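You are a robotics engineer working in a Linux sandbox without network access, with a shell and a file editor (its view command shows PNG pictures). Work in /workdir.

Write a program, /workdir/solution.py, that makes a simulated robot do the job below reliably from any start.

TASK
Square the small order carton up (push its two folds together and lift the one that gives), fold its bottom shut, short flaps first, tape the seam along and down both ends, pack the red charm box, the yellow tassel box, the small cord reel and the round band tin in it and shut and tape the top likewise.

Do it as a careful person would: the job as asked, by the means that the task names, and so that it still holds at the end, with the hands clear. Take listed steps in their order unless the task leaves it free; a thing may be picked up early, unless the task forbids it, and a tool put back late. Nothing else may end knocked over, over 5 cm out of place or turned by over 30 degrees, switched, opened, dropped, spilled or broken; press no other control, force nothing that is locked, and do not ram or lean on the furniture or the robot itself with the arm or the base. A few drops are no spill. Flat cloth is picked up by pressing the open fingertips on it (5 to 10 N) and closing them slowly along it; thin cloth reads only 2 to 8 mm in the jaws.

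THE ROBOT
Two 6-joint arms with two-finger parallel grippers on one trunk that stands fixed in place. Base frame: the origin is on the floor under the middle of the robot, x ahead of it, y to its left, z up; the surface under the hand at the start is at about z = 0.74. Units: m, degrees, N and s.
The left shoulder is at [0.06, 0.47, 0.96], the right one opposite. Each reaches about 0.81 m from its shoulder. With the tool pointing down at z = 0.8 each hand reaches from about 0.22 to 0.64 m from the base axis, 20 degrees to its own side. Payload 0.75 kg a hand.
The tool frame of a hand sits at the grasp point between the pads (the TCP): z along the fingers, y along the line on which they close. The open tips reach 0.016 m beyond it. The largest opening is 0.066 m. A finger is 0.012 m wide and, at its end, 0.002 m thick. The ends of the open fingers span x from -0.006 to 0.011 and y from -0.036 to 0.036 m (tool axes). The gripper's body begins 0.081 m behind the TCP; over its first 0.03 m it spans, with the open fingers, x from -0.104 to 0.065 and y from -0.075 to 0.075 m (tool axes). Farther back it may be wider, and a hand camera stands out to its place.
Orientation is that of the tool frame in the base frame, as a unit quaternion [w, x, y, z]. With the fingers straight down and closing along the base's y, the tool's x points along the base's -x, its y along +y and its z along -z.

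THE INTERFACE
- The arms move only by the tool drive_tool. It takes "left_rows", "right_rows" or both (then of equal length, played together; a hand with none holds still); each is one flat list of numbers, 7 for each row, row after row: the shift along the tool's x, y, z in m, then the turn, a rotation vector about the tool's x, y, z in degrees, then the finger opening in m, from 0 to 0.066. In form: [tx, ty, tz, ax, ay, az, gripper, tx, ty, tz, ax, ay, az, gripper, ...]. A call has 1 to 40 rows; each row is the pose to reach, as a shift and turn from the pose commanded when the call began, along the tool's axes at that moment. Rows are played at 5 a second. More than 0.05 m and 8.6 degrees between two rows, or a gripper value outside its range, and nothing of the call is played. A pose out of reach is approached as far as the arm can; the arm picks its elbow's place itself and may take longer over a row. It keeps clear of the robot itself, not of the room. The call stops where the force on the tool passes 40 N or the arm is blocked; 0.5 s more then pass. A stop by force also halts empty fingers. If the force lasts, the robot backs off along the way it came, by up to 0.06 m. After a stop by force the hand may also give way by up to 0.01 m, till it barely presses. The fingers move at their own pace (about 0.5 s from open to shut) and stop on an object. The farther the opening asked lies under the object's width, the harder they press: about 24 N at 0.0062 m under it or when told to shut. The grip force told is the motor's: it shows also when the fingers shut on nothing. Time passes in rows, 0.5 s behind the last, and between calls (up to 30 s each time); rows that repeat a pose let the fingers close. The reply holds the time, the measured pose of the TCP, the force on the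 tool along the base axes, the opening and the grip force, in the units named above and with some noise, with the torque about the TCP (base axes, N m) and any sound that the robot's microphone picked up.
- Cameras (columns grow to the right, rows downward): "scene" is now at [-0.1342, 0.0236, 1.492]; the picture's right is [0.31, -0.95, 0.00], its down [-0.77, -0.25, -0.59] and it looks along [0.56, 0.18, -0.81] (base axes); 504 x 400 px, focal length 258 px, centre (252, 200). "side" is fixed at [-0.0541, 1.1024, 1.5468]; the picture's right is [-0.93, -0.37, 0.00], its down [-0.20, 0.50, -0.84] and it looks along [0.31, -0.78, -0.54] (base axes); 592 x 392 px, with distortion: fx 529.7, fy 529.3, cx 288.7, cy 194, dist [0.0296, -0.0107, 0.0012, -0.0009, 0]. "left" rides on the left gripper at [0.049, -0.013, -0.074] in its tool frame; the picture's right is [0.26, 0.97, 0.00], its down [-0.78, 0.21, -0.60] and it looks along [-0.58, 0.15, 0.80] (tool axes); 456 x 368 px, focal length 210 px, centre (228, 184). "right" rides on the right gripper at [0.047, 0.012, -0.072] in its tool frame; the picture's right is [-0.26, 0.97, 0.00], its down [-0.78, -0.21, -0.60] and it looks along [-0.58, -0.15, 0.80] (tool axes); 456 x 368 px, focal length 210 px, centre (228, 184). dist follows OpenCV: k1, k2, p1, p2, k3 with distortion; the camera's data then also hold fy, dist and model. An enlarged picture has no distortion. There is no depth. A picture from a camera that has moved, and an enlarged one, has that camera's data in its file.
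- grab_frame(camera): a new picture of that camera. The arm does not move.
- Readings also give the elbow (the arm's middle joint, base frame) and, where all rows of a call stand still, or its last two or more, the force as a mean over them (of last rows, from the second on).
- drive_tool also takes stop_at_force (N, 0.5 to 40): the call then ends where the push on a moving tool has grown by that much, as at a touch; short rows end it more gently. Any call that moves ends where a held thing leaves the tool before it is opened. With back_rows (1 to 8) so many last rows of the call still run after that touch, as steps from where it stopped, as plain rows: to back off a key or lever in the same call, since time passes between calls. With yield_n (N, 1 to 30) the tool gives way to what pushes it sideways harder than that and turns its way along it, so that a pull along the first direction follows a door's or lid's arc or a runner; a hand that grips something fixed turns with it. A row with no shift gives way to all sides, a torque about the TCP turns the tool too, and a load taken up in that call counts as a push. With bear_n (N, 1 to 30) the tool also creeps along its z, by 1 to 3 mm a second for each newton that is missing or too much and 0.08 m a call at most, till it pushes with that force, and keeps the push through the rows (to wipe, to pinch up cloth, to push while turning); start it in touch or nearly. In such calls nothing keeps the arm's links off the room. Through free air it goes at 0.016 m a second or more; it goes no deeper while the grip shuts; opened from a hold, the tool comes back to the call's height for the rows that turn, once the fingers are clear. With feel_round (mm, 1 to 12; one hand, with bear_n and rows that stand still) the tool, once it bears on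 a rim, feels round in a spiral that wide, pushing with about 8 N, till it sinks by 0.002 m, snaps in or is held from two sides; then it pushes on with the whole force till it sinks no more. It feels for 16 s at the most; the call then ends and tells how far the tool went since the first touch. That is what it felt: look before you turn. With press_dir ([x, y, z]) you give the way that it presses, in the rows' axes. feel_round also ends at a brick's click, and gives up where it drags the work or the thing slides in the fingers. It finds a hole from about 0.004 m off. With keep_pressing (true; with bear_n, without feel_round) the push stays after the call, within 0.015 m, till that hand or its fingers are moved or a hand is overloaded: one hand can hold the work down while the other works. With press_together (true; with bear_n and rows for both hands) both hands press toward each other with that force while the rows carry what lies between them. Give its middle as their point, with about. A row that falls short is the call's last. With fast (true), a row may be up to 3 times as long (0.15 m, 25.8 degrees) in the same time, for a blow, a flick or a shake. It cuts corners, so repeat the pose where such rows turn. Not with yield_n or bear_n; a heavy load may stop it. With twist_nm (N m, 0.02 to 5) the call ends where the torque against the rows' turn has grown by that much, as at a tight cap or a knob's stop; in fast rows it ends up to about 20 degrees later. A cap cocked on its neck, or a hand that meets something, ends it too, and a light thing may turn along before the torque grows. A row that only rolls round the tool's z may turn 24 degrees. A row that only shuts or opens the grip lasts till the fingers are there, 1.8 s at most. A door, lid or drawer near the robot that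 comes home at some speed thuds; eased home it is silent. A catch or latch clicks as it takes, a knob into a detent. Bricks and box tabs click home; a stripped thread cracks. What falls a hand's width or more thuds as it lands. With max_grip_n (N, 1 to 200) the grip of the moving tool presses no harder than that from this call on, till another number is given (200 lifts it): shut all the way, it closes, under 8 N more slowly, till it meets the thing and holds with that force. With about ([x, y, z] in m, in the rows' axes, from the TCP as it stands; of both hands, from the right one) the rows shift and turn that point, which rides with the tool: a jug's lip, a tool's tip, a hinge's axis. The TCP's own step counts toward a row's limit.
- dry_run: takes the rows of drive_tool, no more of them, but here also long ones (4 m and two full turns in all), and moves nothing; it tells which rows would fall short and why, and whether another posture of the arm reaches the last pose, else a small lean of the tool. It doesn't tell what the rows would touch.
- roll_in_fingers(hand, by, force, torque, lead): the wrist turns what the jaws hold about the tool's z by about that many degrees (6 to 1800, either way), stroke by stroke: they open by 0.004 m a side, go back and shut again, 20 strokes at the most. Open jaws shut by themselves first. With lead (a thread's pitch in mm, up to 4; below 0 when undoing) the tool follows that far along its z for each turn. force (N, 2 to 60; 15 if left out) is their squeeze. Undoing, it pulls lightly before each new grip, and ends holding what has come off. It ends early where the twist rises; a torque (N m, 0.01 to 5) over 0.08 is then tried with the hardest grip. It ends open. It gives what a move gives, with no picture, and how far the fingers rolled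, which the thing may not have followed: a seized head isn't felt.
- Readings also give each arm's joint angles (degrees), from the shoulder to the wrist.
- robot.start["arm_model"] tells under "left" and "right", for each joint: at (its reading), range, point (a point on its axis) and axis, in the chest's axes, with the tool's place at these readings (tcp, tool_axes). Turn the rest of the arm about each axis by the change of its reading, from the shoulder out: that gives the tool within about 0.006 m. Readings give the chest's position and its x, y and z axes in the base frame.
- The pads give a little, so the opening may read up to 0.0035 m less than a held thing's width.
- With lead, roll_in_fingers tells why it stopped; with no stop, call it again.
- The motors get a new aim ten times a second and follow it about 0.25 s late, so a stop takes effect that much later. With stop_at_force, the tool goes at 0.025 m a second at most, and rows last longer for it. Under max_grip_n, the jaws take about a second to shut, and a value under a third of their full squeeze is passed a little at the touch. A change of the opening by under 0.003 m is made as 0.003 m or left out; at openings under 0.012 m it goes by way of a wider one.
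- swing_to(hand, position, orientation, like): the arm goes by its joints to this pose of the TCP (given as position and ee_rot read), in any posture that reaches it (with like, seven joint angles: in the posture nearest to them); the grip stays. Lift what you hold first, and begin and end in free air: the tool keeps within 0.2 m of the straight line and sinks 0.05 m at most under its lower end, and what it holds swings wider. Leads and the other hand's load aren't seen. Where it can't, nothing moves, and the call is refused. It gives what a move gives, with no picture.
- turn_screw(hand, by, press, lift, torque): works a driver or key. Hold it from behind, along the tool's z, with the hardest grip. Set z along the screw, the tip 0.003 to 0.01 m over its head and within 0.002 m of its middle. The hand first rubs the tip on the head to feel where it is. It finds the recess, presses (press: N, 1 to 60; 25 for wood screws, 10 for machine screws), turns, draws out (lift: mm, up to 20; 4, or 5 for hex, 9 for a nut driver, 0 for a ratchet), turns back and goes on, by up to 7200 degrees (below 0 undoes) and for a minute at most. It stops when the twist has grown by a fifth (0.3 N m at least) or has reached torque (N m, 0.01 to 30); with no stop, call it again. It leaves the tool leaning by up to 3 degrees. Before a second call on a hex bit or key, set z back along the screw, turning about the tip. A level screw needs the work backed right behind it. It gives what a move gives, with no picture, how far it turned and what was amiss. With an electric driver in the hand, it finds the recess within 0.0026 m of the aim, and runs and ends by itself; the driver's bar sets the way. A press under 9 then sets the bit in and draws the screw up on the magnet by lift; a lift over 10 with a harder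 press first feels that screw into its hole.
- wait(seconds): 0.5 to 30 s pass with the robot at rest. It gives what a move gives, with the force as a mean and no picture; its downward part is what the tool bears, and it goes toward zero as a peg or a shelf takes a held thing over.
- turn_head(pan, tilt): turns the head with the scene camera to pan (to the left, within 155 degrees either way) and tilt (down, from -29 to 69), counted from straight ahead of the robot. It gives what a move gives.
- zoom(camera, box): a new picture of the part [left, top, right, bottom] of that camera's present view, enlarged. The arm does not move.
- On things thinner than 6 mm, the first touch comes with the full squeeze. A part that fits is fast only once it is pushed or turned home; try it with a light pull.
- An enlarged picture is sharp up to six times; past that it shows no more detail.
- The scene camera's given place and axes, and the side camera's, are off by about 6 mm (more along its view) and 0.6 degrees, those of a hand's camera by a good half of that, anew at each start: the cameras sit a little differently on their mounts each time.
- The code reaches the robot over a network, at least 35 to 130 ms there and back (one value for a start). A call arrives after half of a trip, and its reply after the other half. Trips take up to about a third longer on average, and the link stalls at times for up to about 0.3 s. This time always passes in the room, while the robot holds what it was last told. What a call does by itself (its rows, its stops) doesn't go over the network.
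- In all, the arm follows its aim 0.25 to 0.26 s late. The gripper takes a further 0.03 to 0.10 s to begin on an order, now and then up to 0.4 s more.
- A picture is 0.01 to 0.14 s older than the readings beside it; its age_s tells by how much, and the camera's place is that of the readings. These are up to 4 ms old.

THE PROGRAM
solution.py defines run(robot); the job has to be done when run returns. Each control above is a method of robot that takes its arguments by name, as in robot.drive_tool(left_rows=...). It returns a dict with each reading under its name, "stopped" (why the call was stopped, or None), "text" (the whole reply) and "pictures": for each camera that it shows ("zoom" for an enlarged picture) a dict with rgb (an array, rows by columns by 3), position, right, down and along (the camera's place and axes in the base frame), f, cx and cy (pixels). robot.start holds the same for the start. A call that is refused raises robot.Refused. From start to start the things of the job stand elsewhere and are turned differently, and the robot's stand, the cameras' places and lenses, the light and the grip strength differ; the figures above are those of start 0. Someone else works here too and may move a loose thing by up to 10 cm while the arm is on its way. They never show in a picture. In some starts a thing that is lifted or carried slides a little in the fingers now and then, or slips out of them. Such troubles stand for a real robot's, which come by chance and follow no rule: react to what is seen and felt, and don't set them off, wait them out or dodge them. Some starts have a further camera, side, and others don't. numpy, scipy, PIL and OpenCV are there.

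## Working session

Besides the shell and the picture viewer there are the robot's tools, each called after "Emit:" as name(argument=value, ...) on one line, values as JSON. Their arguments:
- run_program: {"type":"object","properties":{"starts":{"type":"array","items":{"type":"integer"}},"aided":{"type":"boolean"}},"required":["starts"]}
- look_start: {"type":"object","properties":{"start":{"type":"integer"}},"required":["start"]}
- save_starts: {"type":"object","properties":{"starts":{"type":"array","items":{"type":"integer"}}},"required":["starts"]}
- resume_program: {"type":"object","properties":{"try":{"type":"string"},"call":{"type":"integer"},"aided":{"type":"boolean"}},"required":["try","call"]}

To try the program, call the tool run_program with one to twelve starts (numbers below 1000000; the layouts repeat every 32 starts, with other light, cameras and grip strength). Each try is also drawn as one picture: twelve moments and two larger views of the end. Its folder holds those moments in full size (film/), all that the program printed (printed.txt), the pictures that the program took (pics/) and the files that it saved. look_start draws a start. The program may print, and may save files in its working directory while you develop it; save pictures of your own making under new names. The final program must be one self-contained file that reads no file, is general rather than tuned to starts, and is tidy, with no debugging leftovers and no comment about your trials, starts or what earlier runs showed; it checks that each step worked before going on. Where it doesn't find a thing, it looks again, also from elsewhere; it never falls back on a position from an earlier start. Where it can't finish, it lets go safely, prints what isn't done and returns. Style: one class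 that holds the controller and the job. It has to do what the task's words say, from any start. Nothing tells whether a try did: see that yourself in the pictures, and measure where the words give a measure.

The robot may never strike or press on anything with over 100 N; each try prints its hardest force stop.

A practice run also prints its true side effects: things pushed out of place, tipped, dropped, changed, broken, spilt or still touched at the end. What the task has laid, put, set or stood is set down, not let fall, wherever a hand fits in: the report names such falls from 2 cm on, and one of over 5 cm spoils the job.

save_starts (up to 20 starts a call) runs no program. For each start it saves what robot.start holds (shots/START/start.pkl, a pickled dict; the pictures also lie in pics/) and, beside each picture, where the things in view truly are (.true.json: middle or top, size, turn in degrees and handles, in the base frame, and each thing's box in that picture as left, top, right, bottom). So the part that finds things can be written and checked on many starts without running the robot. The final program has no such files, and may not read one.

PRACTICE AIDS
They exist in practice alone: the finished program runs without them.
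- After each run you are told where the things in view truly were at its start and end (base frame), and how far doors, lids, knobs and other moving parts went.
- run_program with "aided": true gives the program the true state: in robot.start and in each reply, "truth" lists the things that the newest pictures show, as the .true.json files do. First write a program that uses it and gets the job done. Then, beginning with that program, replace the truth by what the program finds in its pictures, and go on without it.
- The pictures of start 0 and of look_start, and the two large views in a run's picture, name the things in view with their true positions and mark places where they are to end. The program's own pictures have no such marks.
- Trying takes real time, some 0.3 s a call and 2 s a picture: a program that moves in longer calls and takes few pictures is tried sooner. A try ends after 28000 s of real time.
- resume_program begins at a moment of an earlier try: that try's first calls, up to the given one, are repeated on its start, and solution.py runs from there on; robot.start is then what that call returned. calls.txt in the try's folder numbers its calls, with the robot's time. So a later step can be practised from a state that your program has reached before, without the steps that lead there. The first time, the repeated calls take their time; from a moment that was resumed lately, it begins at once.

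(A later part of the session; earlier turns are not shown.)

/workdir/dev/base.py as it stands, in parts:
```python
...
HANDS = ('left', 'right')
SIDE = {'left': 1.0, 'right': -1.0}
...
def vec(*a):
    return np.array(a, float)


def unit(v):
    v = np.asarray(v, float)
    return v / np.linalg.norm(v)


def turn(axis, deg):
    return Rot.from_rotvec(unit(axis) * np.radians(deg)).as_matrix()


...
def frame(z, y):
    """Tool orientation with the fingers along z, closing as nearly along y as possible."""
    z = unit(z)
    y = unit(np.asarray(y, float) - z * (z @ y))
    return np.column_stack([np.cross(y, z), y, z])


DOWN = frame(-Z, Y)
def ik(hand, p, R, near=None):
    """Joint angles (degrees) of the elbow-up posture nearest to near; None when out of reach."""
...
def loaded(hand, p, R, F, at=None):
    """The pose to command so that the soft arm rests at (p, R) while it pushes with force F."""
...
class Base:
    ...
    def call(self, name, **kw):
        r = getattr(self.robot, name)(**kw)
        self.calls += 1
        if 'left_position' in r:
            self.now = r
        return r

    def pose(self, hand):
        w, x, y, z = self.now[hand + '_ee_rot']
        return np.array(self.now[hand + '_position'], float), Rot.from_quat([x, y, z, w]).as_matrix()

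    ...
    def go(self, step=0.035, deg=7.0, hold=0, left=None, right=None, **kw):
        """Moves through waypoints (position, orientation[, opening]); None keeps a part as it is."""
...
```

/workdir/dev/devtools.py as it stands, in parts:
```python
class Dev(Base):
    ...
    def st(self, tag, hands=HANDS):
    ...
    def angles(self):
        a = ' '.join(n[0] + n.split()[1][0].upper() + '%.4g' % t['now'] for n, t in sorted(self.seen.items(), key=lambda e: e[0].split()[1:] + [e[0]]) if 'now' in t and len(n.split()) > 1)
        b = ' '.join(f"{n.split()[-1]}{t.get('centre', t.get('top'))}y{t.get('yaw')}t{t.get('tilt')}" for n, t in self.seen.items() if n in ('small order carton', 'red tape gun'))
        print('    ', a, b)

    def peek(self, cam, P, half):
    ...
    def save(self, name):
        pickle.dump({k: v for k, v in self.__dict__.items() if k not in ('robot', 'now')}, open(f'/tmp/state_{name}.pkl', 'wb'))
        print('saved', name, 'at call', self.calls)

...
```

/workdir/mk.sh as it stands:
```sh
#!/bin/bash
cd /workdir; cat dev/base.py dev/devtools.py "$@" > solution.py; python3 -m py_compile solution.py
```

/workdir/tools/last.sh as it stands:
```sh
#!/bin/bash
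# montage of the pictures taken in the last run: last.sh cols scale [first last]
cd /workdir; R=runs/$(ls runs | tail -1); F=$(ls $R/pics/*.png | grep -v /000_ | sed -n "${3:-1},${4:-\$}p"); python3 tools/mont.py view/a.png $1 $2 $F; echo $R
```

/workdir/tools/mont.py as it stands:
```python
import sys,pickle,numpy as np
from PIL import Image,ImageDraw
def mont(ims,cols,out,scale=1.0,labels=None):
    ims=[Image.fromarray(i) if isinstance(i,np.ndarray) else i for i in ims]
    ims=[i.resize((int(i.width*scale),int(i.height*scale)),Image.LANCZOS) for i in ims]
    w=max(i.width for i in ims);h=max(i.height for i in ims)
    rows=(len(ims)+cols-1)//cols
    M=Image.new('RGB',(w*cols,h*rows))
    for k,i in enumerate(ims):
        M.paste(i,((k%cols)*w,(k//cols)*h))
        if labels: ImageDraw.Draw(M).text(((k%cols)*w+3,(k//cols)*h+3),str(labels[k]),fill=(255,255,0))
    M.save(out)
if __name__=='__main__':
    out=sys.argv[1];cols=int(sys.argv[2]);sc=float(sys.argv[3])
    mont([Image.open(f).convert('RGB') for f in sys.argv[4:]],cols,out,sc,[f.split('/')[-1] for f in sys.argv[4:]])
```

```bash
cd /workdir; cat > dev/e10.py <<'EOF'

def sin(a): return np.sin(np.radians(a))
def cos(a): return np.cos(np.radians(a))
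def run(robot):
    j = Dev(robot)
    j.call('turn_head', pan=3, tilt=50); j.views={}
    x0,yl,yr=.432,.255,-.155
    def look():
        j.peek('scene',[.4,.03,.85],.33); j.angles()
    def L(tip,t,F=np.zeros(3)):
        R=turn(X,-t)@frame(-Z,X)
        return (*loaded('left',tip-.016*R[:,2],R,F,tip),.05)
    def Rt(tip,t,F=np.zeros(3),g=0.0):
        R=turn(X,t)@DOWN
        return (*loaded('right',tip-.016*R[:,2]+R[:,1]*g/2,R,F,tip),g)
    def tip(h): p,R=j.pose(h); return p+.016*R[:,2]-(R[:,1]*j.now['right_finger_gap']/2 if h=='right' else 0)
    a={'left':vec(x0,yl+.018,.76),'right':vec(x0,yr-.018,.76)}
    j.go(left=L(a['left']+Z*.08,16),right=Rt(a['right']+Z*.08,0))
    j.go(left=L(a['left'],16),right=Rt(a['right'],0))
    for h in HANDS:
        j.go(step=.004,stop_at_force=3,**{h:(j.cmd[h][0]-Z*.04,None)})
        a[h][2]=tip(h)[2]
    a['left'][1]=yl+.006; a['right'][1]=yr-.004
    j.go(step=.008,hold=1,left=L(a['left'],16,vec(0,-20,-3)),right=Rt(a['right'],0,vec(0,20,-3))); j.st('in')
    a={h:vec(x0,tip(h)[1],a[h][2]) for h in HANDS}
    def shift(th): return vec(-.04,-.125,0)*min(1,(1-cos(th))/(1-cos(75)))
    def corner(th): return a['right']+vec(0,.17*(1-cos(th)),.17*sin(th))+shift(th)
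    def push(th):
        d=unit(vec(0,.24+.17*cos(th),-.17*sin(th))); return d*min(20,2.6/(sin(th)*d[1]+cos(th)*d[2]))
    def arc(ths):
        j.go(step=.012,hold=1,right=[Rt(corner(th)+Z*np.interp(th,[30,75],[.002,-.008]),np.interp(th,[30,75],[0,35]),push(th)) for th in ths],
             left=[L(a['left']+shift(th),np.interp(th,[25,75],[16,42]),vec(0,-push(th)[1]-1,-3)) for th in ths])
        th=ths[-1]; j.st('th%d'%th); print('   dev',np.round((tip('right')-corner(th))*1000),np.round((tip('left')-a['left']-shift(th))*1000)); look()
    arc([6,12,17,22]); arc([30,40,50,60,68,75])
    j.a=a; j.c75=corner(75)
    j.save('a')
    j.go(step=.01,hold=1,right=[Rt(corner(75)-Z*.008,35,push(75),g) for g in (.012,.02,.03,.04,.05,.058,.066)]); j.st('opened'); look()
    R=j.cmd['right'][1]
    j.go(hold=5,right=(None,None),bear_n=8,press_dir=list(R.T@-Z),keep_pressing=True); j.st('pressed'); look()
    j.go(step=.02,left=[L(a['left']+shift(75)+vec(0,.02,.01),42),L(a['left']+shift(75)+vec(0,.15,.15),30)]); j.st('left off'); look()
    j.save('b')
EOF
./mk.sh dev/e10.py
```

```text
(no output)
```

Emit:
run_program(starts=[0], aided=true)

```text
start 0: the program ran to its end; ended at 26 s after 17 calls; force stops 1, the hardest at 40 N; side effects: order carton right is still touched; picture: runs/022_start0/film.png
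truly, at the start (base frame, m): small order carton middle [0.432, 0.135, 0.742], turned -90.0 degrees; red charm box middle [0.384, 0.394, 0.758], turned -149.0 degrees; small order carton inside top [0.387, 0.135, 0.828], turned -90.0 degrees; yellow tassel box middle [0.562, 0.394, 0.756], turned 148.0 degrees; small cord reel middle [0.285, -0.196, 0.759], turned 19.0 degrees; round band tin middle [0.524, -0.213, 0.755], turned 101.0 degrees; small order carton left bottom flap middle [0.342, 0.17, 0.749], turned to 0.0 degrees (shut 90.0, open 0.0); small order carton left wall middle [0.432, 0.17, 0.749], turned to 2.0 degrees (shut 90.0, open 0.0); small order carton front bottom flap middle [0.338, 0.135, 0.742], turned to 0.0 degrees (shut 90.0, open 0.0); small order carton back bottom flap middle [0.338, -0.035, 0.752], turned to 0.0 degrees (shut 90.0, open 0.0); small order carton left top flap middle [0.522, 0.17, 0.749], turned to 0.0 degrees (shut 90.0, open 0.0); small order carton back wall middle [0.432, -0.035, 0.752], turned to 178.0 degrees (shut 90.0, open 0.0); small order carton front top flap middle [0.526, 0.135, 0.742], turned to 0.0 degrees (shut 90.0, open 0.0); small order carton back top flap middle [0.526, -0.035, 0.752], turned to 0.0 degrees (shut 90.0, open 0.0)
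truly, at the end (base frame, m): small order carton middle [0.395, 0.108, 0.752], turned -91.0 degrees; red charm box middle [0.384, 0.394, 0.758], turned -149.0 degrees; small order carton inside top [0.351, 0.117, 0.838], turned -91.0 degrees; yellow tassel box middle [0.562, 0.394, 0.756], turned 148.0 degrees; small cord reel middle [0.285, -0.196, 0.759], turned 19.0 degrees; round band tin middle [0.524, -0.213, 0.755], turned 101.0 degrees; small order carton right wall middle [0.391, -0.052, 0.839], turned to 57.5 degrees (shut 90.0, open 0.0); small order carton right bottom flap middle [0.301, -0.05, 0.839], turned to -0.0 degrees (shut 90.0, open 0.0); small order carton right top flap middle [0.481, -0.054, 0.839], turned to -0.0 degrees (shut 90.0, open 0.0); small order carton left wall middle [0.397, 0.19, 0.82], turned to 57.5 degrees (shut 90.0, open 0.0); small order carton left bottom flap middle [0.307, 0.192, 0.82], turned to 0.0 degrees (shut 90.0, open 0.0); small order carton back wall middle [0.393, 0.03, 0.906], turned to 122.5 degrees (shut 90.0, open 0.0); small order carton left top flap middle [0.487, 0.188, 0.82], turned to 0.0 degrees (shut 90.0, open 0.0); small order carton back bottom flap middle [0.299, 0.032, 0.906], turned to 0.0 degrees (shut 90.0, open 0.0); small order carton back top flap middle [0.487, 0.028, 0.906], turned to 0.0 degrees (shut 90.0, open 0.0); small order carton front bottom flap middle [0.301, 0.11, 0.752], turned to 0.6 degrees (shut 90.0, open 0.0)
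truly, parts that move: small order carton left bottom flap turns from 90 (shut) to 0 (open) degrees: 0 at the start, 0 to 0 on the way, 0 at the end; small order carton left wall turns from 90 (shut) to 0 (open) degrees: 2 at the start, 2 to 79.5 on the way, 57.5 at the end; small order carton front bottom flap turns from 90 (shut) to 0 (open) degrees: 0 at the start, 0 to 0.6 on the way, 0.6 at the end; small order carton back bottom flap turns from 90 (shut) to 0 (open) degrees: 0 at the start, 0 to 0 on the way, 0 at the end; small order carton left top flap turns from 90 (shut) to 0 (open) degrees: 0 at the start, 0 to 0 on the way, 0 at the end; small order carton back wall turns from 90 (shut) to 0 (open) degrees: 178 at the start, 100.5 to 178 on the way, 122.5 at the end; small order carton front top flap turns from 90 (shut) to 0 (open) degrees: 0 at the start, 0 to 0.3 on the way, 0.3 at the end; small order carton back top flap turns from 90 (shut) to 0 (open) degrees: 0 at the start, 0 to 0 on the way, 0 at the end
[6|13s] in: L [0.428,0.266,0.76] e[16,45,-4] r[2,0,3] F[-3,22,1] g49.6 R [0.428,-0.158,0.757] e[29,-50,-4] r[-3,0,-5] F[-3,-24,3] g0.0
[7|16s] th22: L [0.424,0.255,0.76] e[8,28,-3] r[1,0,2] F[-4,13,1] g49.8 R [0.424,-0.158,0.812] e[16,-31,-13] r[-2,1,-3] F[0,-10,0] g0.0
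   dev [-4. -1. -9.] [-4.  1. -0.]
     bB0 fB0 lB0 rB-0 bT0 fT0.2 lT0 bW159.3 lW20.7 carton[0.429, 0.126, 0.742]y-90.0t0 gun[0.461, -0.338, 0.769]y5.0t0
[10|19s] th75: L [0.418,0.185,0.763] e[0,0,0] r[0,0,0] F[0,-3,3] g49.8 R [0.398,-0.166,0.9] e[0,0,0] r[0,0,0] F[-2,-2,1] g0.0 STOP row 12 (left hand): the force on the tool passed its limit at 40 N (the readings are
   dev [  6.  -2. -19.] [26. 39.  6.]
     bB0 fB0.6 lB0 rB-0 bT0 lT0 rT-0 bW120.4 lW59.6 rW59.6 carton[0.411, 0.051, 0.745]y-93.0t2
saved a at call 11
[12|21s] opened: L [0.418,0.186,0.763] e[0,1,0] r[0,0,0] F[0,-2,2] g50.0 R [0.388,-0.134,0.923] e[1,-1,-6] r[-1,1,0] F[0,-2,0] g65.8
     fB0.6 lB0 rB-0 bT0 fT0.3 lT0 rT-0 bW103.9 lW76.1 rW76.1 carton[0.403, 0.05, 0.758]y-97.0t6
[14|23s] pressed: L [0.418,0.187,0.763] e[0,1,0] r[0,0,0] F[0,0,2] g50.2 R [0.39,-0.132,0.913] e[2,1,-17] r[0,0,0] F[1,-1,1] g65.6
     fB0.6 lB0 rB-0 bT0 fT0.3 lT0 rT-0 bW100.5 lW79.5 rW79.5 carton[0.404, 0.05, 0.753]y-97.0t4
[16|26s] left off: L [0.39,0.298,0.902] e[-2,4,-6] r[0,0,-1] F[0,0,-2] g50.0 R [0.388,-0.129,0.897] e[1,4,-33] r[0,0,0] F[-1,0,0] g66.0
     bB0 fB0.6 lB0 rB-0 bT0 lT0 rT-0 bW122.4 lW57.6 rW57.6 carton[0.395, 0.108, 0.752]y-91.0t5
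saved b at call 17
```

View /workdir/runs/022_start0/film.png

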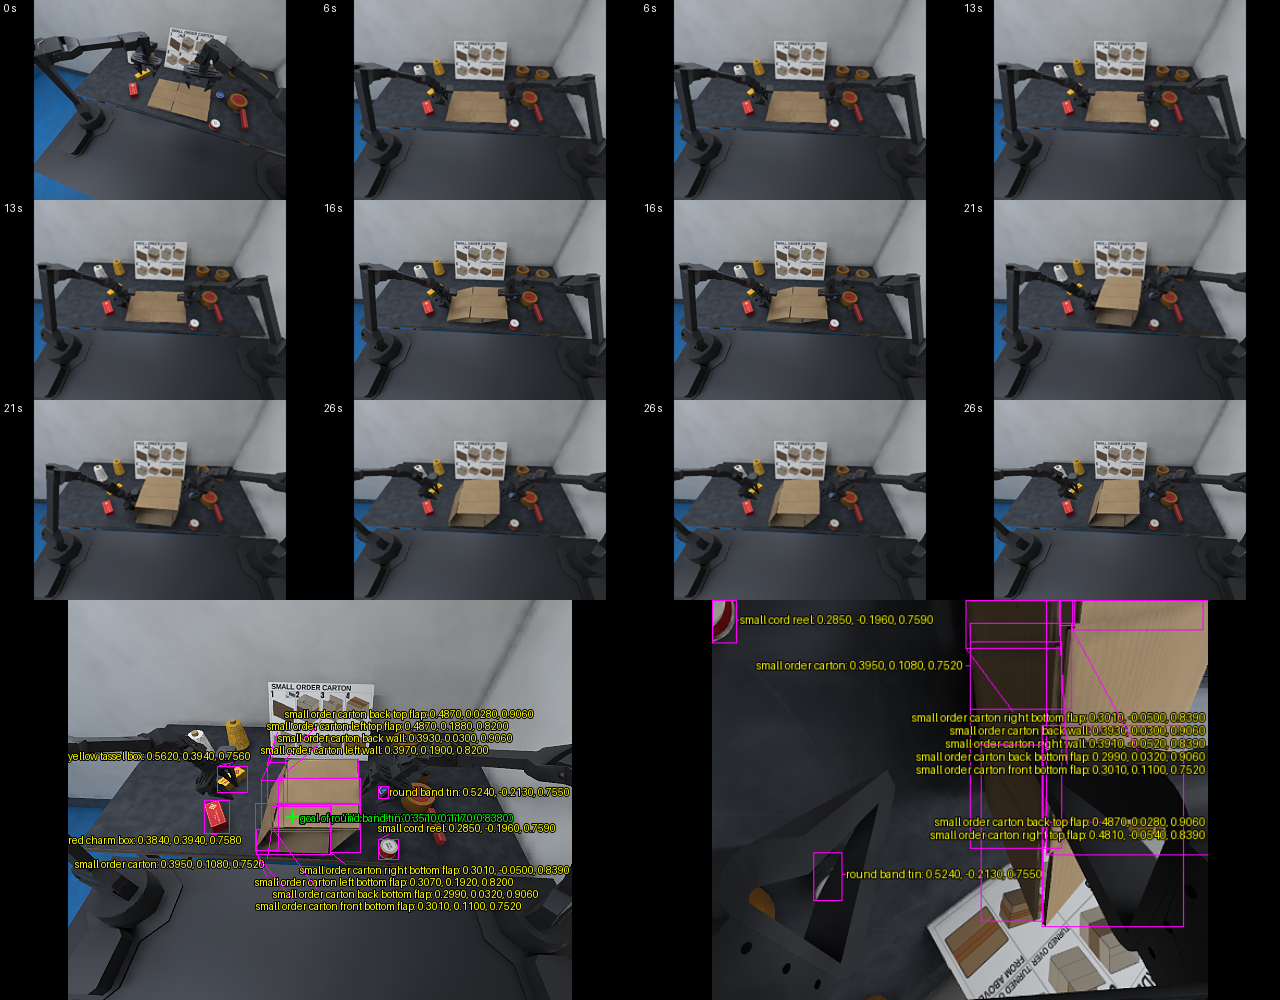

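```bash
cd /workdir
cat > dev/e11.py <<'EOF'

def sin(a): return np.sin(np.radians(a))
def cos(a): return np.cos(np.radians(a))
def run(robot):
    j = Dev(robot)
    j.call('turn_head', pan=3, tilt=50); j.views={}
    x0,yl,yr=.432,.255,-.155
    def look():
        j.peek('scene',[.4,.03,.85],.33); j.angles()
    def L(tip,t,F=np.zeros(3)):
        R=turn(X,-t)@frame(-Z,X)
        return (*loaded('left',tip-.016*R[:,2],R,F,tip),.05)
    def Rt(tip,t,F=np.zeros(3),g=0.0):
        R=turn(X,t)@DOWN
        return (*loaded('right',tip-.016*R[:,2]+R[:,1]*g/2,R,F,tip),g)
    def tip(h): p,R=j.pose(h); return p+.016*R[:,2]-(R[:,1]*j.now['right_finger_gap']/2 if h=='right' else 0)
    a={'left':vec(x0,yl+.018,.76),'right':vec(x0,yr-.018,.76)}
    j.go(left=L(a['left']+Z*.08,16),right=Rt(a['right']+Z*.08,0))
    j.go(left=L(a['left'],16),right=Rt(a['right'],0))
    for h in HANDS:
        j.go(step=.004,stop_at_force=3,**{h:(j.cmd[h][0]-Z*.04,None)})
        a[h][2]=tip(h)[2]
    a['left'][1]=yl+.006; a['right'][1]=yr-.004
    j.go(step=.008,hold=1,left=L(a['left'],16,vec(0,-20,-3)),right=Rt(a['right'],0,vec(0,20,-3))); j.st('in')
    a={h:vec(x0,tip(h)[1],a[h][2]) for h in HANDS}
    print(a)
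    def shift(th): return vec(0,-.115,0)*min(1,(1-cos(th))/(1-cos(80)))
    def wall(th,rho,base): return base+shift(th)+rho*vec(0,-cos(th),sin(th))
    def push(th):
        d=unit(vec(0,.24+.17*cos(th),-.17*sin(th))); return d*np.interp(th,[0,12,25,35],[20,14,5,0])
    def both(th,rl,tl):
        return (L(wall(th,rl,a['left'])+Z*np.interp(th,[20,40],[0,.006]),tl,vec(0,-push(th)[1],np.interp(th,[15,30],[-3,0]))),
                Rt(wall(th,np.interp(th,[30,80],[.17,.155]),a['right']+Y*.17)+Z*.004,np.interp(th,[30,80],[0,50]),push(th)))
    def arc(*keys):
        w=[both(*k) for k in keys]
        j.go(step=.012,hold=1,left=[k[0] for k in w],right=[k[1] for k in w]); j.st(str(keys[-1])); look()
    arc(*[(th,0,16) for th in (6,12,17,22)])
    arc(*[(th,np.interp(th,[30,80],[0,.01]),np.interp(th,[25,80],[16,45])) for th in (30,40,50,60,70,80)])
    j.a=a; j.save('a')
    arc((78,.035,52),(80,.06,58))
    arc((90,.06,58),(100,.06,58))
    arc((112,.06,58))
    arc((100,.06,58),(88,.06,58))
    j.go(step=.02,left=(j.cmd['left'][0]+vec(0,.05,.04),None),right=(j.cmd['right'][0]+vec(0,-.05,0),None)); j.st('free'); look()
    j.call('wait',seconds=10); look()
    j.save('b')
EOF
./mk.sh dev/e11.py
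```

```text
(no output)
```

Emit:
run_program(starts=[0], aided=true)

```text
start 0: the program ran to its end; ended at 39 s after 23 calls; force stops 0; side effects: order carton right top is still touched; picture: runs/023_start0/film.png
truly, at the start (base frame, m): small order carton middle [0.432, 0.135, 0.742], turned -90.0 degrees; red charm box middle [0.384, 0.394, 0.758], turned -149.0 degrees; small order carton inside top [0.387, 0.135, 0.828], turned -90.0 degrees; yellow tassel box middle [0.562, 0.394, 0.756], turned 148.0 degrees; small cord reel middle [0.285, -0.196, 0.759], turned 19.0 degrees; round band tin middle [0.524, -0.213, 0.755], turned 101.0 degrees; small order carton left bottom flap middle [0.342, 0.17, 0.749], turned to 0.0 degrees (shut 90.0, open 0.0); small order carton left wall middle [0.432, 0.17, 0.749], turned to 2.0 degrees (shut 90.0, open 0.0); small order carton front bottom flap middle [0.338, 0.135, 0.742], turned to 0.0 degrees (shut 90.0, open 0.0); small order carton back bottom flap middle [0.338, -0.035, 0.752], turned to 0.0 degrees (shut 90.0, open 0.0); small order carton left top flap middle [0.522, 0.17, 0.749], turned to 0.0 degrees (shut 90.0, open 0.0); small order carton back wall middle [0.432, -0.035, 0.752], turned to 178.0 degrees (shut 90.0, open 0.0); small order carton front top flap middle [0.526, 0.135, 0.742], turned to 0.0 degrees (shut 90.0, open 0.0); small order carton back top flap middle [0.526, -0.035, 0.752], turned to 0.0 degrees (shut 90.0, open 0.0)
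truly, at the end (base frame, m): small order carton middle [0.423, 0.048, 0.775], turned -104.0 degrees; red charm box middle [0.384, 0.394, 0.758], turned -149.0 degrees; small order carton inside top [0.383, 0.082, 0.858], turned -104.0 degrees; yellow tassel box middle [0.562, 0.394, 0.756], turned 148.0 degrees; small cord reel middle [0.285, -0.196, 0.759], turned 19.0 degrees; round band tin middle [0.524, -0.213, 0.755], turned 101.0 degrees; small order carton right top flap middle [0.467, -0.134, 0.88], turned to 1.7 degrees (shut 90.0, open 0.0); small order carton right wall middle [0.38, -0.113, 0.877], turned to 38.2 degrees (shut 90.0, open 0.0); small order carton left wall middle [0.438, 0.114, 0.815], turned to 38.2 degrees (shut 90.0, open 0.0); small order carton left bottom flap middle [0.351, 0.136, 0.812], turned to -0.4 degrees (shut 90.0, open 0.0); small order carton back top flap middle [0.486, -0.07, 0.919], turned to -0.1 degrees (shut 90.0, open 0.0); small order carton back wall middle [0.395, -0.047, 0.916], turned to 141.8 degrees (shut 90.0, open 0.0); small order carton left top flap middle [0.526, 0.092, 0.818], turned to 0.1 degrees (shut 90.0, open 0.0); small order carton right bottom flap middle [0.293, -0.091, 0.874], turned to -0.0 degrees (shut 90.0, open 0.0); small order carton front bottom flap middle [0.332, 0.071, 0.773], turned to 1.3 degrees (shut 90.0, open 0.0); small order carton back bottom flap middle [0.304, -0.025, 0.913], turned to 0.1 degrees (shut 90.0, open 0.0)
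truly, parts that move: small order carton left bottom flap turns from 90 (shut) to 0 (open) degrees: 0 at the start, -0.4 to 0 on the way, -0.4 at the end; small order carton left wall turns from 90 (shut) to 0 (open) degrees: 2 at the start, 2 to 65.2 on the way, 38.2 at the end; small order carton front bottom flap turns from 90 (shut) to 0 (open) degrees: 0 at the start, 0 to 1.4 on the way, 1.3 at the end; small order carton back bottom flap turns from 90 (shut) to 0 (open) degrees: 0 at the start, 0 to 0.1 on the way, 0.1 at the end; small order carton left top flap turns from 90 (shut) to 0 (open) degrees: 0 at the start, 0 to 0.1 on the way, 0.1 at the end; small order carton back wall turns from 90 (shut) to 0 (open) degrees: 178 at the start, 114.8 to 178 on the way, 141.8 at the end; small order carton front top flap turns from 90 (shut) to 0 (open) degrees: 0 at the start, 0 to 0 on the way, -0 at the end; small order carton back top flap turns from 90 (shut) to 0 (open) degrees: 0 at the start, -0.1 to 0 on the way, -0.1 at the end
[6|13s] in: L [0.428,0.266,0.76] e[16,45,-4] r[2,0,3] F[-3,22,1] g49.6 R [0.428,-0.158,0.757] e[29,-50,-4] r[-3,0,-5] F[-3,-24,3] g0.0
{'left': array([0.432     , 0.26133026, 0.74456538]), 'right': array([ 0.432     , -0.15727851,  0.74080054])}
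[7|16s] (22,0,16): L [0.431,0.258,0.761] e[6,18,-1] r[1,0,2] F[-1,7,0] g49.8 R [0.428,-0.158,0.812] e[8,-22,-13] r[-2,1,-2] F[0,-7,-1] g0.0
     bB0 fB0.1 lB0 rB-0 bT0 fT-0 lT0 bW166.3 lW13.7 carton[0.435, 0.13, 0.749]y-90.0t3 gun[0.461, -0.338, 0.769]y5.0t0
[10|19s] (80,np.float64(0.01),np.float64(45.0)): L [0.436,0.164,0.771] e[4,8,-1] r[1,0,1] F[-2,2,0] g50.0 R [0.436,-0.144,0.908] e[4,-2,0] r[0,0,-1] F[1,-1,1] g0.0
     bB0 fB0.3 lB0 rB-0 bT0 lT0 rT-0 bW116.5 lW63.5 rW63.5 carton[0.436, 0.031, 0.77]y-90.0t7
saved a at call 11
[12|21s] (80,0.06,58): L [0.434,0.156,0.805] e[2,7,-13] r[1,1,1] F[1,2,-4] g50.0 R [0.436,-0.146,0.907] e[4,-4,0] r[0,0,-1] F[2,-2,0] g0.0
     bB0 fB0.3 lB0 rB-0 bT0 lT0 rT-0 bW126 lW54 rW54 carton[0.433, 0.022, 0.811]y-89.0t10
[14|23s] (100,0.06,58): L [0.435,0.179,0.805] e[3,9,-13] r[1,2,1] F[2,3,-4] g50.0 R [0.439,-0.1,0.91] e[7,-12,3] r[0,0,-1] F[-2,-6,2] g0.0
     bB0 fB0.3 lB0 rB-0 bT0 lT0 rT-0 bW114.8 lW65.2 rW65.2 carton[0.435, 0.046, 0.818]y-89.0t13
[16|25s] (112,0.06,58): L [0.434,0.189,0.804] e[2,7,-11] r[1,1,1] F[2,2,-4] g50.0 R [0.435,-0.064,0.901] e[3,-7,3] r[0,0,-1] F[-2,-4,1] g0.0
     bB0 fB0.3 lB0 rB-0 fT-0 lT0 rT-0 bW125.2 lW54.8 rW54.8 carton[0.434, 0.063, 0.84]y-89.0t25
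[18|27s] (88,0.06,58): L [0.428,0.162,0.809] e[-4,4,-10] r[1,1,0] F[0,0,-2] g50.0 R [0.432,-0.12,0.902] e[0,0,-8] r[0,1,0] F[2,0,-2] g0.0
     bB0 fB0.5 lB0 rB-0 fT-0 lT0 rT-0 bW141.7 lW38.3 rW38.3 carton[0.439, 0.035, 0.845]y-85.0t37
[20|28s] free: L [0.433,0.208,0.854] e[1,0,-5] r[0,1,0] F[2,-1,-2] g50.0 R [0.432,-0.17,0.904] e[-1,0,-6] r[0,1,0] F[2,2,-2] g0.0
     bB0.1 fB1.4 lB-0.4 rB-0 bT-0.1 lT0.1 rT1.7 bW141.8 lW38.2 rW38.2 carton[0.427, 0.051, 0.781]y-103.0t14
     bB0.1 fB1.3 lB-0.4 rB-0 bT-0.1 lT0.1 rT1.7 bW141.8 lW38.2 rW38.2 carton[0.423, 0.048, 0.775]y-104.0t16
saved b at call 23
```

```bash
cd /workdir; tools/last.sh 4 0.75
```

```text
runs/023_start0
```

View /workdir/view/a.png

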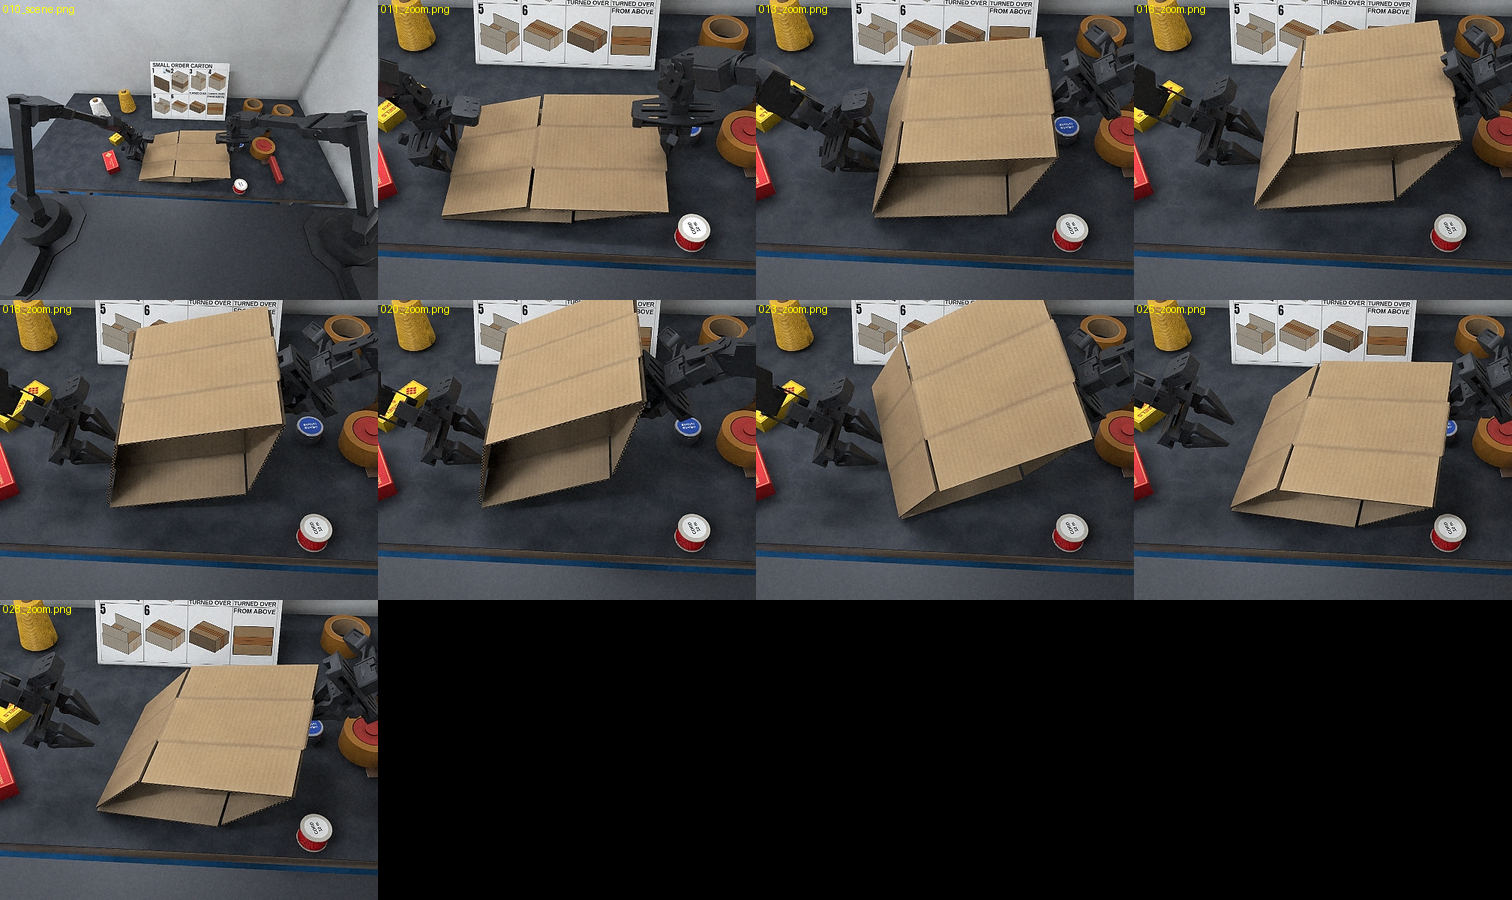

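```bash
cd /workdir
cat > /tmp/k.py <<'EOF'
import sys; sys.path.insert(0,'/workdir/dev')
from base import *
np.set_printoptions(suppress=True,precision=0)
def sin(a): return np.sin(np.radians(a))
def cos(a): return np.cos(np.radians(a))
for x,y in ((.43,.05),(.35,-.1),(.48,.1)):
  for h in HANDS:
    s=SIDE[h]; q=None
    print(h,x,y)
    for t,roll,z in ((10,0,.76),(35,0,.8),(65,0,.84),(90,0,.862),(90,0,.96),(90,45,.96),(90,90,.96),(90,90,.875),(90,180,.96),(90,270,.9)):
        zz=vec(0,-s*sin(t),-cos(t)); R=turn(Y,roll)@frame(zz,np.cross(zz,X))
        q=ik(h,vec(x,y+s*.136,z),R,q if q is not None else vec(0,0,0,0,90,s*140)); print('  ',t,roll,z,q)
EOF
python3 /tmp/k.py
```

```text
left 0.43 0.05
   10 0 0.76 [-34.  37.  96. -13.  42. 155.]
   35 0 0.8 [-25.  31. 107. -54.  40. 198.]
   65 0 0.84 [-16.  34. 112. -88.  61. 232.]
   90 0 0.862 [ -13.   44.  111. -102.   85.  245.]
   90 0 0.96 [ -13.   28.  114. -100.   82.  233.]
   90 45 0.96 [ -13.   28.  114. -100.   82.  188.]
   90 90 0.96 [ -13.   28.  114. -100.   82.  143.]
   90 90 0.875 [ -13.   42.  111. -101.   84.  154.]
   90 180 0.96 [ -13.   28.  114. -100.   82.   53.]
   90 270 0.9 [ -13.   38.  113. -101.   84.  -29.]
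right 0.43 0.05
   10 0 0.76 [  43.   47.   77.    9.   50. -142.]
   35 0 0.8 [  36.   38.   93.   49.   38. -181.]
   65 0 0.84 [  29.   38.  103.   95.   53. -226.]
   90 0 0.862 [  26.   47.  102.  113.   77. -242.]
   90 0 0.96 [  26.   32.  105.  110.   73. -231.]
   90 45 0.96 [  26.   32.  105.  110.   73. -186.]
   90 90 0.96 [  26.   32.  105.  110.   73. -141.]
   90 90 0.875 [  26.   45.  103.  113.   76. -151.]
   90 180 0.96 [ 26.  32. 105. 110.  73. -51.]
   90 270 0.9 [ 26.  41. 104. 112.  75.  32.]
left 0.35 -0.1
   10 0 0.76 [-54.  44.  82.  -8.  46. 131.]
   35 0 0.8 [-48.  34. 101. -54.  29. 177.]
   65 0 0.84 [ -41.   34.  112. -111.   47.  235.]
   90 0 0.862 [ -39.   44.  112. -126.   75.  251.]
   90 0 0.96 [ -39.   27.  115. -123.   68.  239.]
   90 45 0.96 [ -39.   27.  115. -123.   68.  194.]
   90 90 0.96 [ -39.   27.  115. -123.   68.  149.]
   90 90 0.875 [ -39.   41.  113. -126.   74.  160.]
   90 180 0.96 [ -39.   27.  115. -123.   68.   59.]
   90 270 0.9 [ -39.   37.  114. -125.   72.  -23.]
right 0.35 -0.1
   10 0 0.76 [  34.   25.  120.   17.   30. -160.]
   35 0 0.8 [  22.   20.  129.   66.   35. -215.]
   65 0 0.84 [  10.   26.  133.   90.   63. -246.]
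   90 0 0.862 [   7.   39.  130.   97.   89. -259.]
   90 0 0.96 [   7.   19.  134.   96.   87. -242.]
   90 45 0.96 [   7.   19.  134.   96.   87. -197.]
   90 90 0.96 [   7.   19.  134.   96.   87. -152.]
   90 90 0.875 [   7.   36.  131.   97.   89. -167.]
   90 180 0.96 [  7.  19. 134.  96.  87. -62.]
   90 270 0.9 [  7.  31. 132.  96.  88.  17.]
left 0.48 0.1
   10 0 0.76 [-25.  40.  91. -13.  46. 163.]
   35 0 0.8 [-16.  35.  99. -49.  47. 199.]
   65 0 0.84 [ -7.  39. 102. -79.  66. 227.]
   90 0 0.862 [ -5.  48. 100. -94.  88. 238.]
   90 0 0.96 [ -5.  33. 103. -93.  87. 227.]
   90 45 0.96 [ -5.  33. 103. -93.  87. 182.]
   90 90 0.96 [ -5.  33. 103. -93.  87. 137.]
   90 90 0.875 [ -5.  46. 101. -94.  87. 147.]
   90 180 0.96 [ -5.  33. 103. -93.  87.  47.]
   90 270 0.9 [ -5.  42. 102. -94.  87. -36.]
right 0.48 0.1
   10 0 0.76 [  44.   62.   45.    8.   66. -139.]
   35 0 0.8 [  37.   49.   70.   40.   45. -168.]
   65 0 0.84 [  31.   47.   83.   89.   51. -213.]
   90 0 0.862 [  29.   55.   83.  112.   71. -232.]
   90 0 0.96 [  29.   42.   86.  109.   67. -222.]
   90 45 0.96 [  29.   42.   86.  109.   67. -177.]
   90 90 0.96 [  29.   42.   86.  109.   67. -132.]
   90 90 0.875 [  29.   53.   84.  112.   71. -141.]
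   90 180 0.96 [ 29.  42.  86. 109.  67. -42.]
   90 270 0.9 [ 29.  49.  85. 111.  70.  42.]
```

```bash
cd /workdir; cat > dev/e12.py <<'EOF'

def sin(a): return np.sin(np.radians(a))
def cos(a): return np.cos(np.radians(a))
def run(robot):
    j = Dev(robot)
    j.call('turn_head', pan=3, tilt=50); j.views={}
    x0,yl,yr=.432,.255,-.155
    def look():
        j.peek('scene',[.4,.05,.87],.36); j.angles()
    def L(tip,t,F=np.zeros(3)):
        R=turn(X,-t)@frame(-Z,X)
        return (*loaded('left',tip-.016*R[:,2],R,F,tip),.05)
    def Rt(tip,t,F=np.zeros(3),g=0.0):
        R=turn(X,t)@DOWN
        return (*loaded('right',tip-.016*R[:,2]+R[:,1]*g/2,R,F,tip),g)
    def tip(h): p,R=j.pose(h); return p+.016*R[:,2]
    a={'left':vec(x0,yl+.018,.76),'right':vec(x0,yr-.018,.76)}
    j.go(left=L(a['left']+Z*.08,16),right=Rt(a['right']+Z*.08,0))
    j.go(left=L(a['left'],16),right=Rt(a['right'],0))
    for h in HANDS:
        j.go(step=.004,stop_at_force=3,**{h:(j.cmd[h][0]-Z*.04,None)})
        a[h][2]=tip(h)[2]
    a['left'][1]=yl+.006; a['right'][1]=yr-.004
    j.go(step=.008,hold=1,left=L(a['left'],16,vec(0,-20,-3)),right=Rt(a['right'],0,vec(0,20,-3))); j.st('in')
    a={h:vec(x0,tip(h)[1],a[h][2]) for h in HANDS}
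    def push(th):
        d=unit(vec(0,.24+.17*cos(th),-.17*sin(th))); return d*min(20,3.2/(sin(th)*d[1]+cos(th)*d[2]))
    def both(th,k=1):
        tl=np.interp(th,[45,80],[16,40])
        return (L(a['left']+Z*.006*(sin(tl)-sin(16)),tl,vec(0,-k*push(th)[1],-2*k)),
                Rt(a['right']+vec(0,.17*(1-cos(th)),.17*sin(th)+.002),np.interp(th,[25,80],[0,45]),k*push(th)))
    def arc(ths,k=1):
        w=[both(th,k) for th in ths]
        j.go(step=.012,hold=1,left=[k[0] for k in w],right=[k[1] for k in w]); j.st(str(ths[-1])); look()
    arc([6,12,17,22]); arc([30,40,50,60,70,80])
    arc([70,60,50,42],0)
    j.go(step=.02,left=(j.cmd['left'][0]+vec(0,.03,.08),None),right=(j.cmd['right'][0]+vec(0,-.05,0),None)); j.st('free'); look()
    j.call('wait',seconds=5); look()
    j.save('b')
EOF
./mk.sh dev/e12.py
```

```text
(no output)
```

Emit:
run_program(starts=[0], aided=true)

```text
start 0: the program ran to its end; ended at 31 s after 17 calls; force stops 0; side effects: none; picture: runs/024_start0/film.png
truly, at the start (base frame, m): small order carton middle [0.432, 0.135, 0.742], turned -90.0 degrees; red charm box middle [0.384, 0.394, 0.758], turned -149.0 degrees; small order carton inside top [0.387, 0.135, 0.828], turned -90.0 degrees; yellow tassel box middle [0.562, 0.394, 0.756], turned 148.0 degrees; small cord reel middle [0.285, -0.196, 0.759], turned 19.0 degrees; round band tin middle [0.524, -0.213, 0.755], turned 101.0 degrees; small order carton left bottom flap middle [0.342, 0.17, 0.749], turned to 0.0 degrees (shut 90.0, open 0.0); small order carton left wall middle [0.432, 0.17, 0.749], turned to 2.0 degrees (shut 90.0, open 0.0); small order carton front bottom flap middle [0.338, 0.135, 0.742], turned to 0.0 degrees (shut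 90.0, open 0.0); small order carton back bottom flap middle [0.338, -0.035, 0.752], turned to 0.0 degrees (shut 90.0, open 0.0); small order carton left top flap middle [0.522, 0.17, 0.749], turned to 0.0 degrees (shut 90.0, open 0.0); small order carton back wall middle [0.432, -0.035, 0.752], turned to 178.0 degrees (shut 90.0, open 0.0); small order carton front top flap middle [0.526, 0.135, 0.742], turned to 0.0 degrees (shut 90.0, open 0.0); small order carton back top flap middle [0.526, -0.035, 0.752], turned to 0.0 degrees (shut 90.0, open 0.0)
truly, at the end (base frame, m): small order carton middle [0.433, 0.132, 0.742], turned -90.0 degrees; red charm box middle [0.384, 0.394, 0.758], turned -149.0 degrees; small order carton inside top [0.388, 0.132, 0.828], turned -90.0 degrees; yellow tassel box middle [0.562, 0.394, 0.756], turned 148.0 degrees; small cord reel middle [0.285, -0.196, 0.759], turned 19.0 degrees; round band tin middle [0.524, -0.213, 0.755], turned 101.0 degrees; small order carton right wall middle [0.433, -0.07, 0.764], turned to 15.4 degrees (shut 90.0, open 0.0); small order carton left wall middle [0.433, 0.171, 0.768], turned to 15.4 degrees (shut 90.0, open 0.0); small order carton back wall middle [0.433, -0.032, 0.791], turned to 164.6 degrees (shut 90.0, open 0.0); small order carton left bottom flap middle [0.343, 0.171, 0.768], turned to 0.0 degrees (shut 90.0, open 0.0); small order carton right bottom flap middle [0.343, -0.07, 0.764], turned to -0.0 degrees (shut 90.0, open 0.0); small order carton left top flap middle [0.523, 0.171, 0.768], turned to 0.0 degrees (shut 90.0, open 0.0); small order carton back bottom flap middle [0.339, -0.032, 0.791], turned to 0.0 degrees (shut 90.0, open 0.0); small order carton back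 top flap middle [0.527, -0.032, 0.791], turned to 0.0 degrees (shut 90.0, open 0.0); red tape gun middle [0.461, -0.338, 0.769], turned 5.0 degrees; small order carton front bottom flap middle [0.339, 0.132, 0.742], turned to 0.1 degrees (shut 90.0, open 0.0)
truly, parts that move: small order carton left bottom flap turns from 90 (shut) to 0 (open) degrees: 0 at the start, 0 to 0 on the way, 0 at the end; small order carton left wall turns from 90 (shut) to 0 (open) degrees: 2 at the start, 2 to 64.1 on the way, 15.4 at the end; small order carton front bottom flap turns from 90 (shut) to 0 (open) degrees: 0 at the start, 0 to 0.1 on the way, 0.1 at the end; small order carton back bottom flap turns from 90 (shut) to 0 (open) degrees: 0 at the start, 0 to 0 on the way, 0 at the end; small order carton left top flap turns from 90 (shut) to 0 (open) degrees: 0 at the start, 0 to 0 on the way, 0 at the end; small order carton back wall turns from 90 (shut) to 0 (open) degrees: 178 at the start, 115.9 to 178 on the way, 164.6 at the end; small order carton front top flap turns from 90 (shut) to 0 (open) degrees: 0 at the start, 0 to 0.3 on the way, 0.3 at the end; small order carton back top flap turns from 90 (shut) to 0 (open) degrees: 0 at the start, 0 to 0 on the way, 0 at the end
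[6|13s] in: L [0.427,0.266,0.761] e[14,45,-4] r[2,0,3] F[-4,24,2] g50.0 R [0.426,-0.157,0.757] e[27,-50,-4] r[-3,1,-5] F[-4,-24,3] g0.0
[7|16s] 22: L [0.428,0.265,0.76] e[9,32,-3] r[1,0,2] F[-2,15,0] g50.0 R [0.428,-0.148,0.812] e[22,-41,-13] r[-3,1,-5] F[-1,-14,2] g0.0
     bB0 fB0 lB0 rB-0 bT0 fT0.3 lT0 bW159.4 lW20.6 carton[0.434, 0.137, 0.742]y-90.0t0 gun[0.461, -0.338, 0.769]y5.0t0
[10|20s] 80: L [0.433,0.266,0.763] e[5,2,4] r[0,-1,0] F[0,0,1] g50.0 R [0.429,-0.026,0.925] e[5,-5,4] r[0,0,-1] F[0,-1,2] g0.0
     bB0 fB0.1 lB0 rB-0 bT0 lT0 rT-0 bW117.5 lW62.5 rW62.5 carton[0.433, 0.135, 0.774]y-91.0t14
[12|23s] 42: L [0.427,0.262,0.759] e[-5,-3,-1] r[0,1,0] F[-2,-2,3] g50.0 R [0.432,-0.12,0.875] e[0,-3,3] r[0,0,0] F[-1,-1,0] g0.0
     bB0 fB0.1 lB0 rB-0 bT0 fT0.3 lT0 bW164.5 lW15.5 carton[0.433, 0.132, 0.742]y-90.0t0 gun[0.461, -0.338, 0.769]y5.0t0
[14|25s] free: L [0.43,0.297,0.834] e[-2,1,-6] r[0,1,0] F[2,0,0] g50.0 R [0.43,-0.167,0.866] e[-1,0,-6] r[-1,1,0] F[3,1,0] g0.0
     bB0 fB0.1 lB0 rB-0 bT0 fT0.3 lT0 bW164.6 lW15.4 carton[0.433, 0.132, 0.742]y-90.0t0 gun[0.461, -0.338, 0.769]y5.0t0
     bB0 fB0.1 lB0 rB-0 bT0 fT0.3 lT0 bW164.6 lW15.4 carton[0.433, 0.132, 0.742]y-90.0t0 gun[0.461, -0.338, 0.769]y5.0t0
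saved b at call 17
```

```bash
cd /workdir
cat > dev/e13.py <<'EOF'

def sin(a): return np.sin(np.radians(a))
def cos(a): return np.cos(np.radians(a))
def run(robot):
    j = Dev(robot)
    j.call('turn_head', pan=3, tilt=50); j.views={}
    x0,yl,yr=.432,.255,-.155
    def look():
        j.peek('scene',[.4,.05,.87],.36); j.angles()
    def L(tip,t,F=np.zeros(3),k=1):
        R=turn(X,-t)@DOWN
        return (*loaded('left',tip-.016*R[:,2]-k*.033*R[:,1],R,F,tip),.066)
    def Rt(tip,t,F=np.zeros(3),g=0.0):
        R=turn(X,t)@DOWN
        return (*loaded('right',tip-.016*R[:,2]+R[:,1]*g/2,R,F,tip),g)
    def tip(h): p,R=j.pose(h); return p+.016*R[:,2]+(.033*R[:,1] if h=='left' else 0)
    a={'left':vec(x0,yl+.015,.76),'right':vec(x0,yr-.018,.76)}
    j.go(left=L(a['left']+Z*.08,20),right=Rt(a['right']+Z*.08,0))
    j.go(left=L(a['left'],20),right=Rt(a['right'],0))
    for h in HANDS:
        j.go(step=.004,stop_at_force=3,**{h:(j.cmd[h][0]-Z*.04,None)})
        a[h][2]=tip(h)[2]
    a['left'][1]=yl; a['right'][1]=yr-.004
    j.go(step=.008,hold=1,left=L(a['left'],20,vec(0,-20,-3)),right=Rt(a['right'],0,vec(0,20,-3))); j.st('in')
    a={h:vec(x0,tip(h)[1],a[h][2]) for h in HANDS}; print(a)
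    def shift(th): return vec(0,np.interp(th,[42,85],[0,-.1]),0)
    def both(th,M=.5):
        dr=.17 if th<=42 else .10
        d=unit(vec(0,.24+dr*cos(th),-dr*sin(th))); F=d*min(20,M/dr/(sin(th)*d[1]+cos(th)*d[2]))
        w=vec(0,-cos(th),sin(th))
        if th<=42: l=L(a['left'],np.interp(th,[12,36],[20,42]),vec(0,-F[1],-2))
        else: l=L(a['left']+shift(th)+.066*w,np.interp(th,[42,90],[42,52]),-F,-1)
        return l,Rt(a['right']+Y*.17+shift(th)+.17*w+Z*np.interp(th,[30,80],[.002,-.008]),np.interp(th,[20,50,80,110],[0,12,15,40]),F)
    def arc(ths,M=.5):
        w=[both(th,M) for th in ths]
        j.go(step=.012,hold=1,left=[k[0] for k in w],right=[k[1] for k in w]); j.st(str(ths[-1])); look()
    arc([6,12,17,22]); arc([30,36,42]); arc([50,60,70]); arc([80,90]); arc([100,110])
    j.a=a; j.save('a')
    arc([118])
    arc([110,100,90,80,70,60],0)
    j.go(step=.02,left=(j.cmd['left'][0]+vec(0,.05,.05),None),right=(j.cmd['right'][0]+vec(0,-.05,0),None)); j.st('free'); look()
EOF
./mk.sh dev/e13.py
```

```text
(no output)
```

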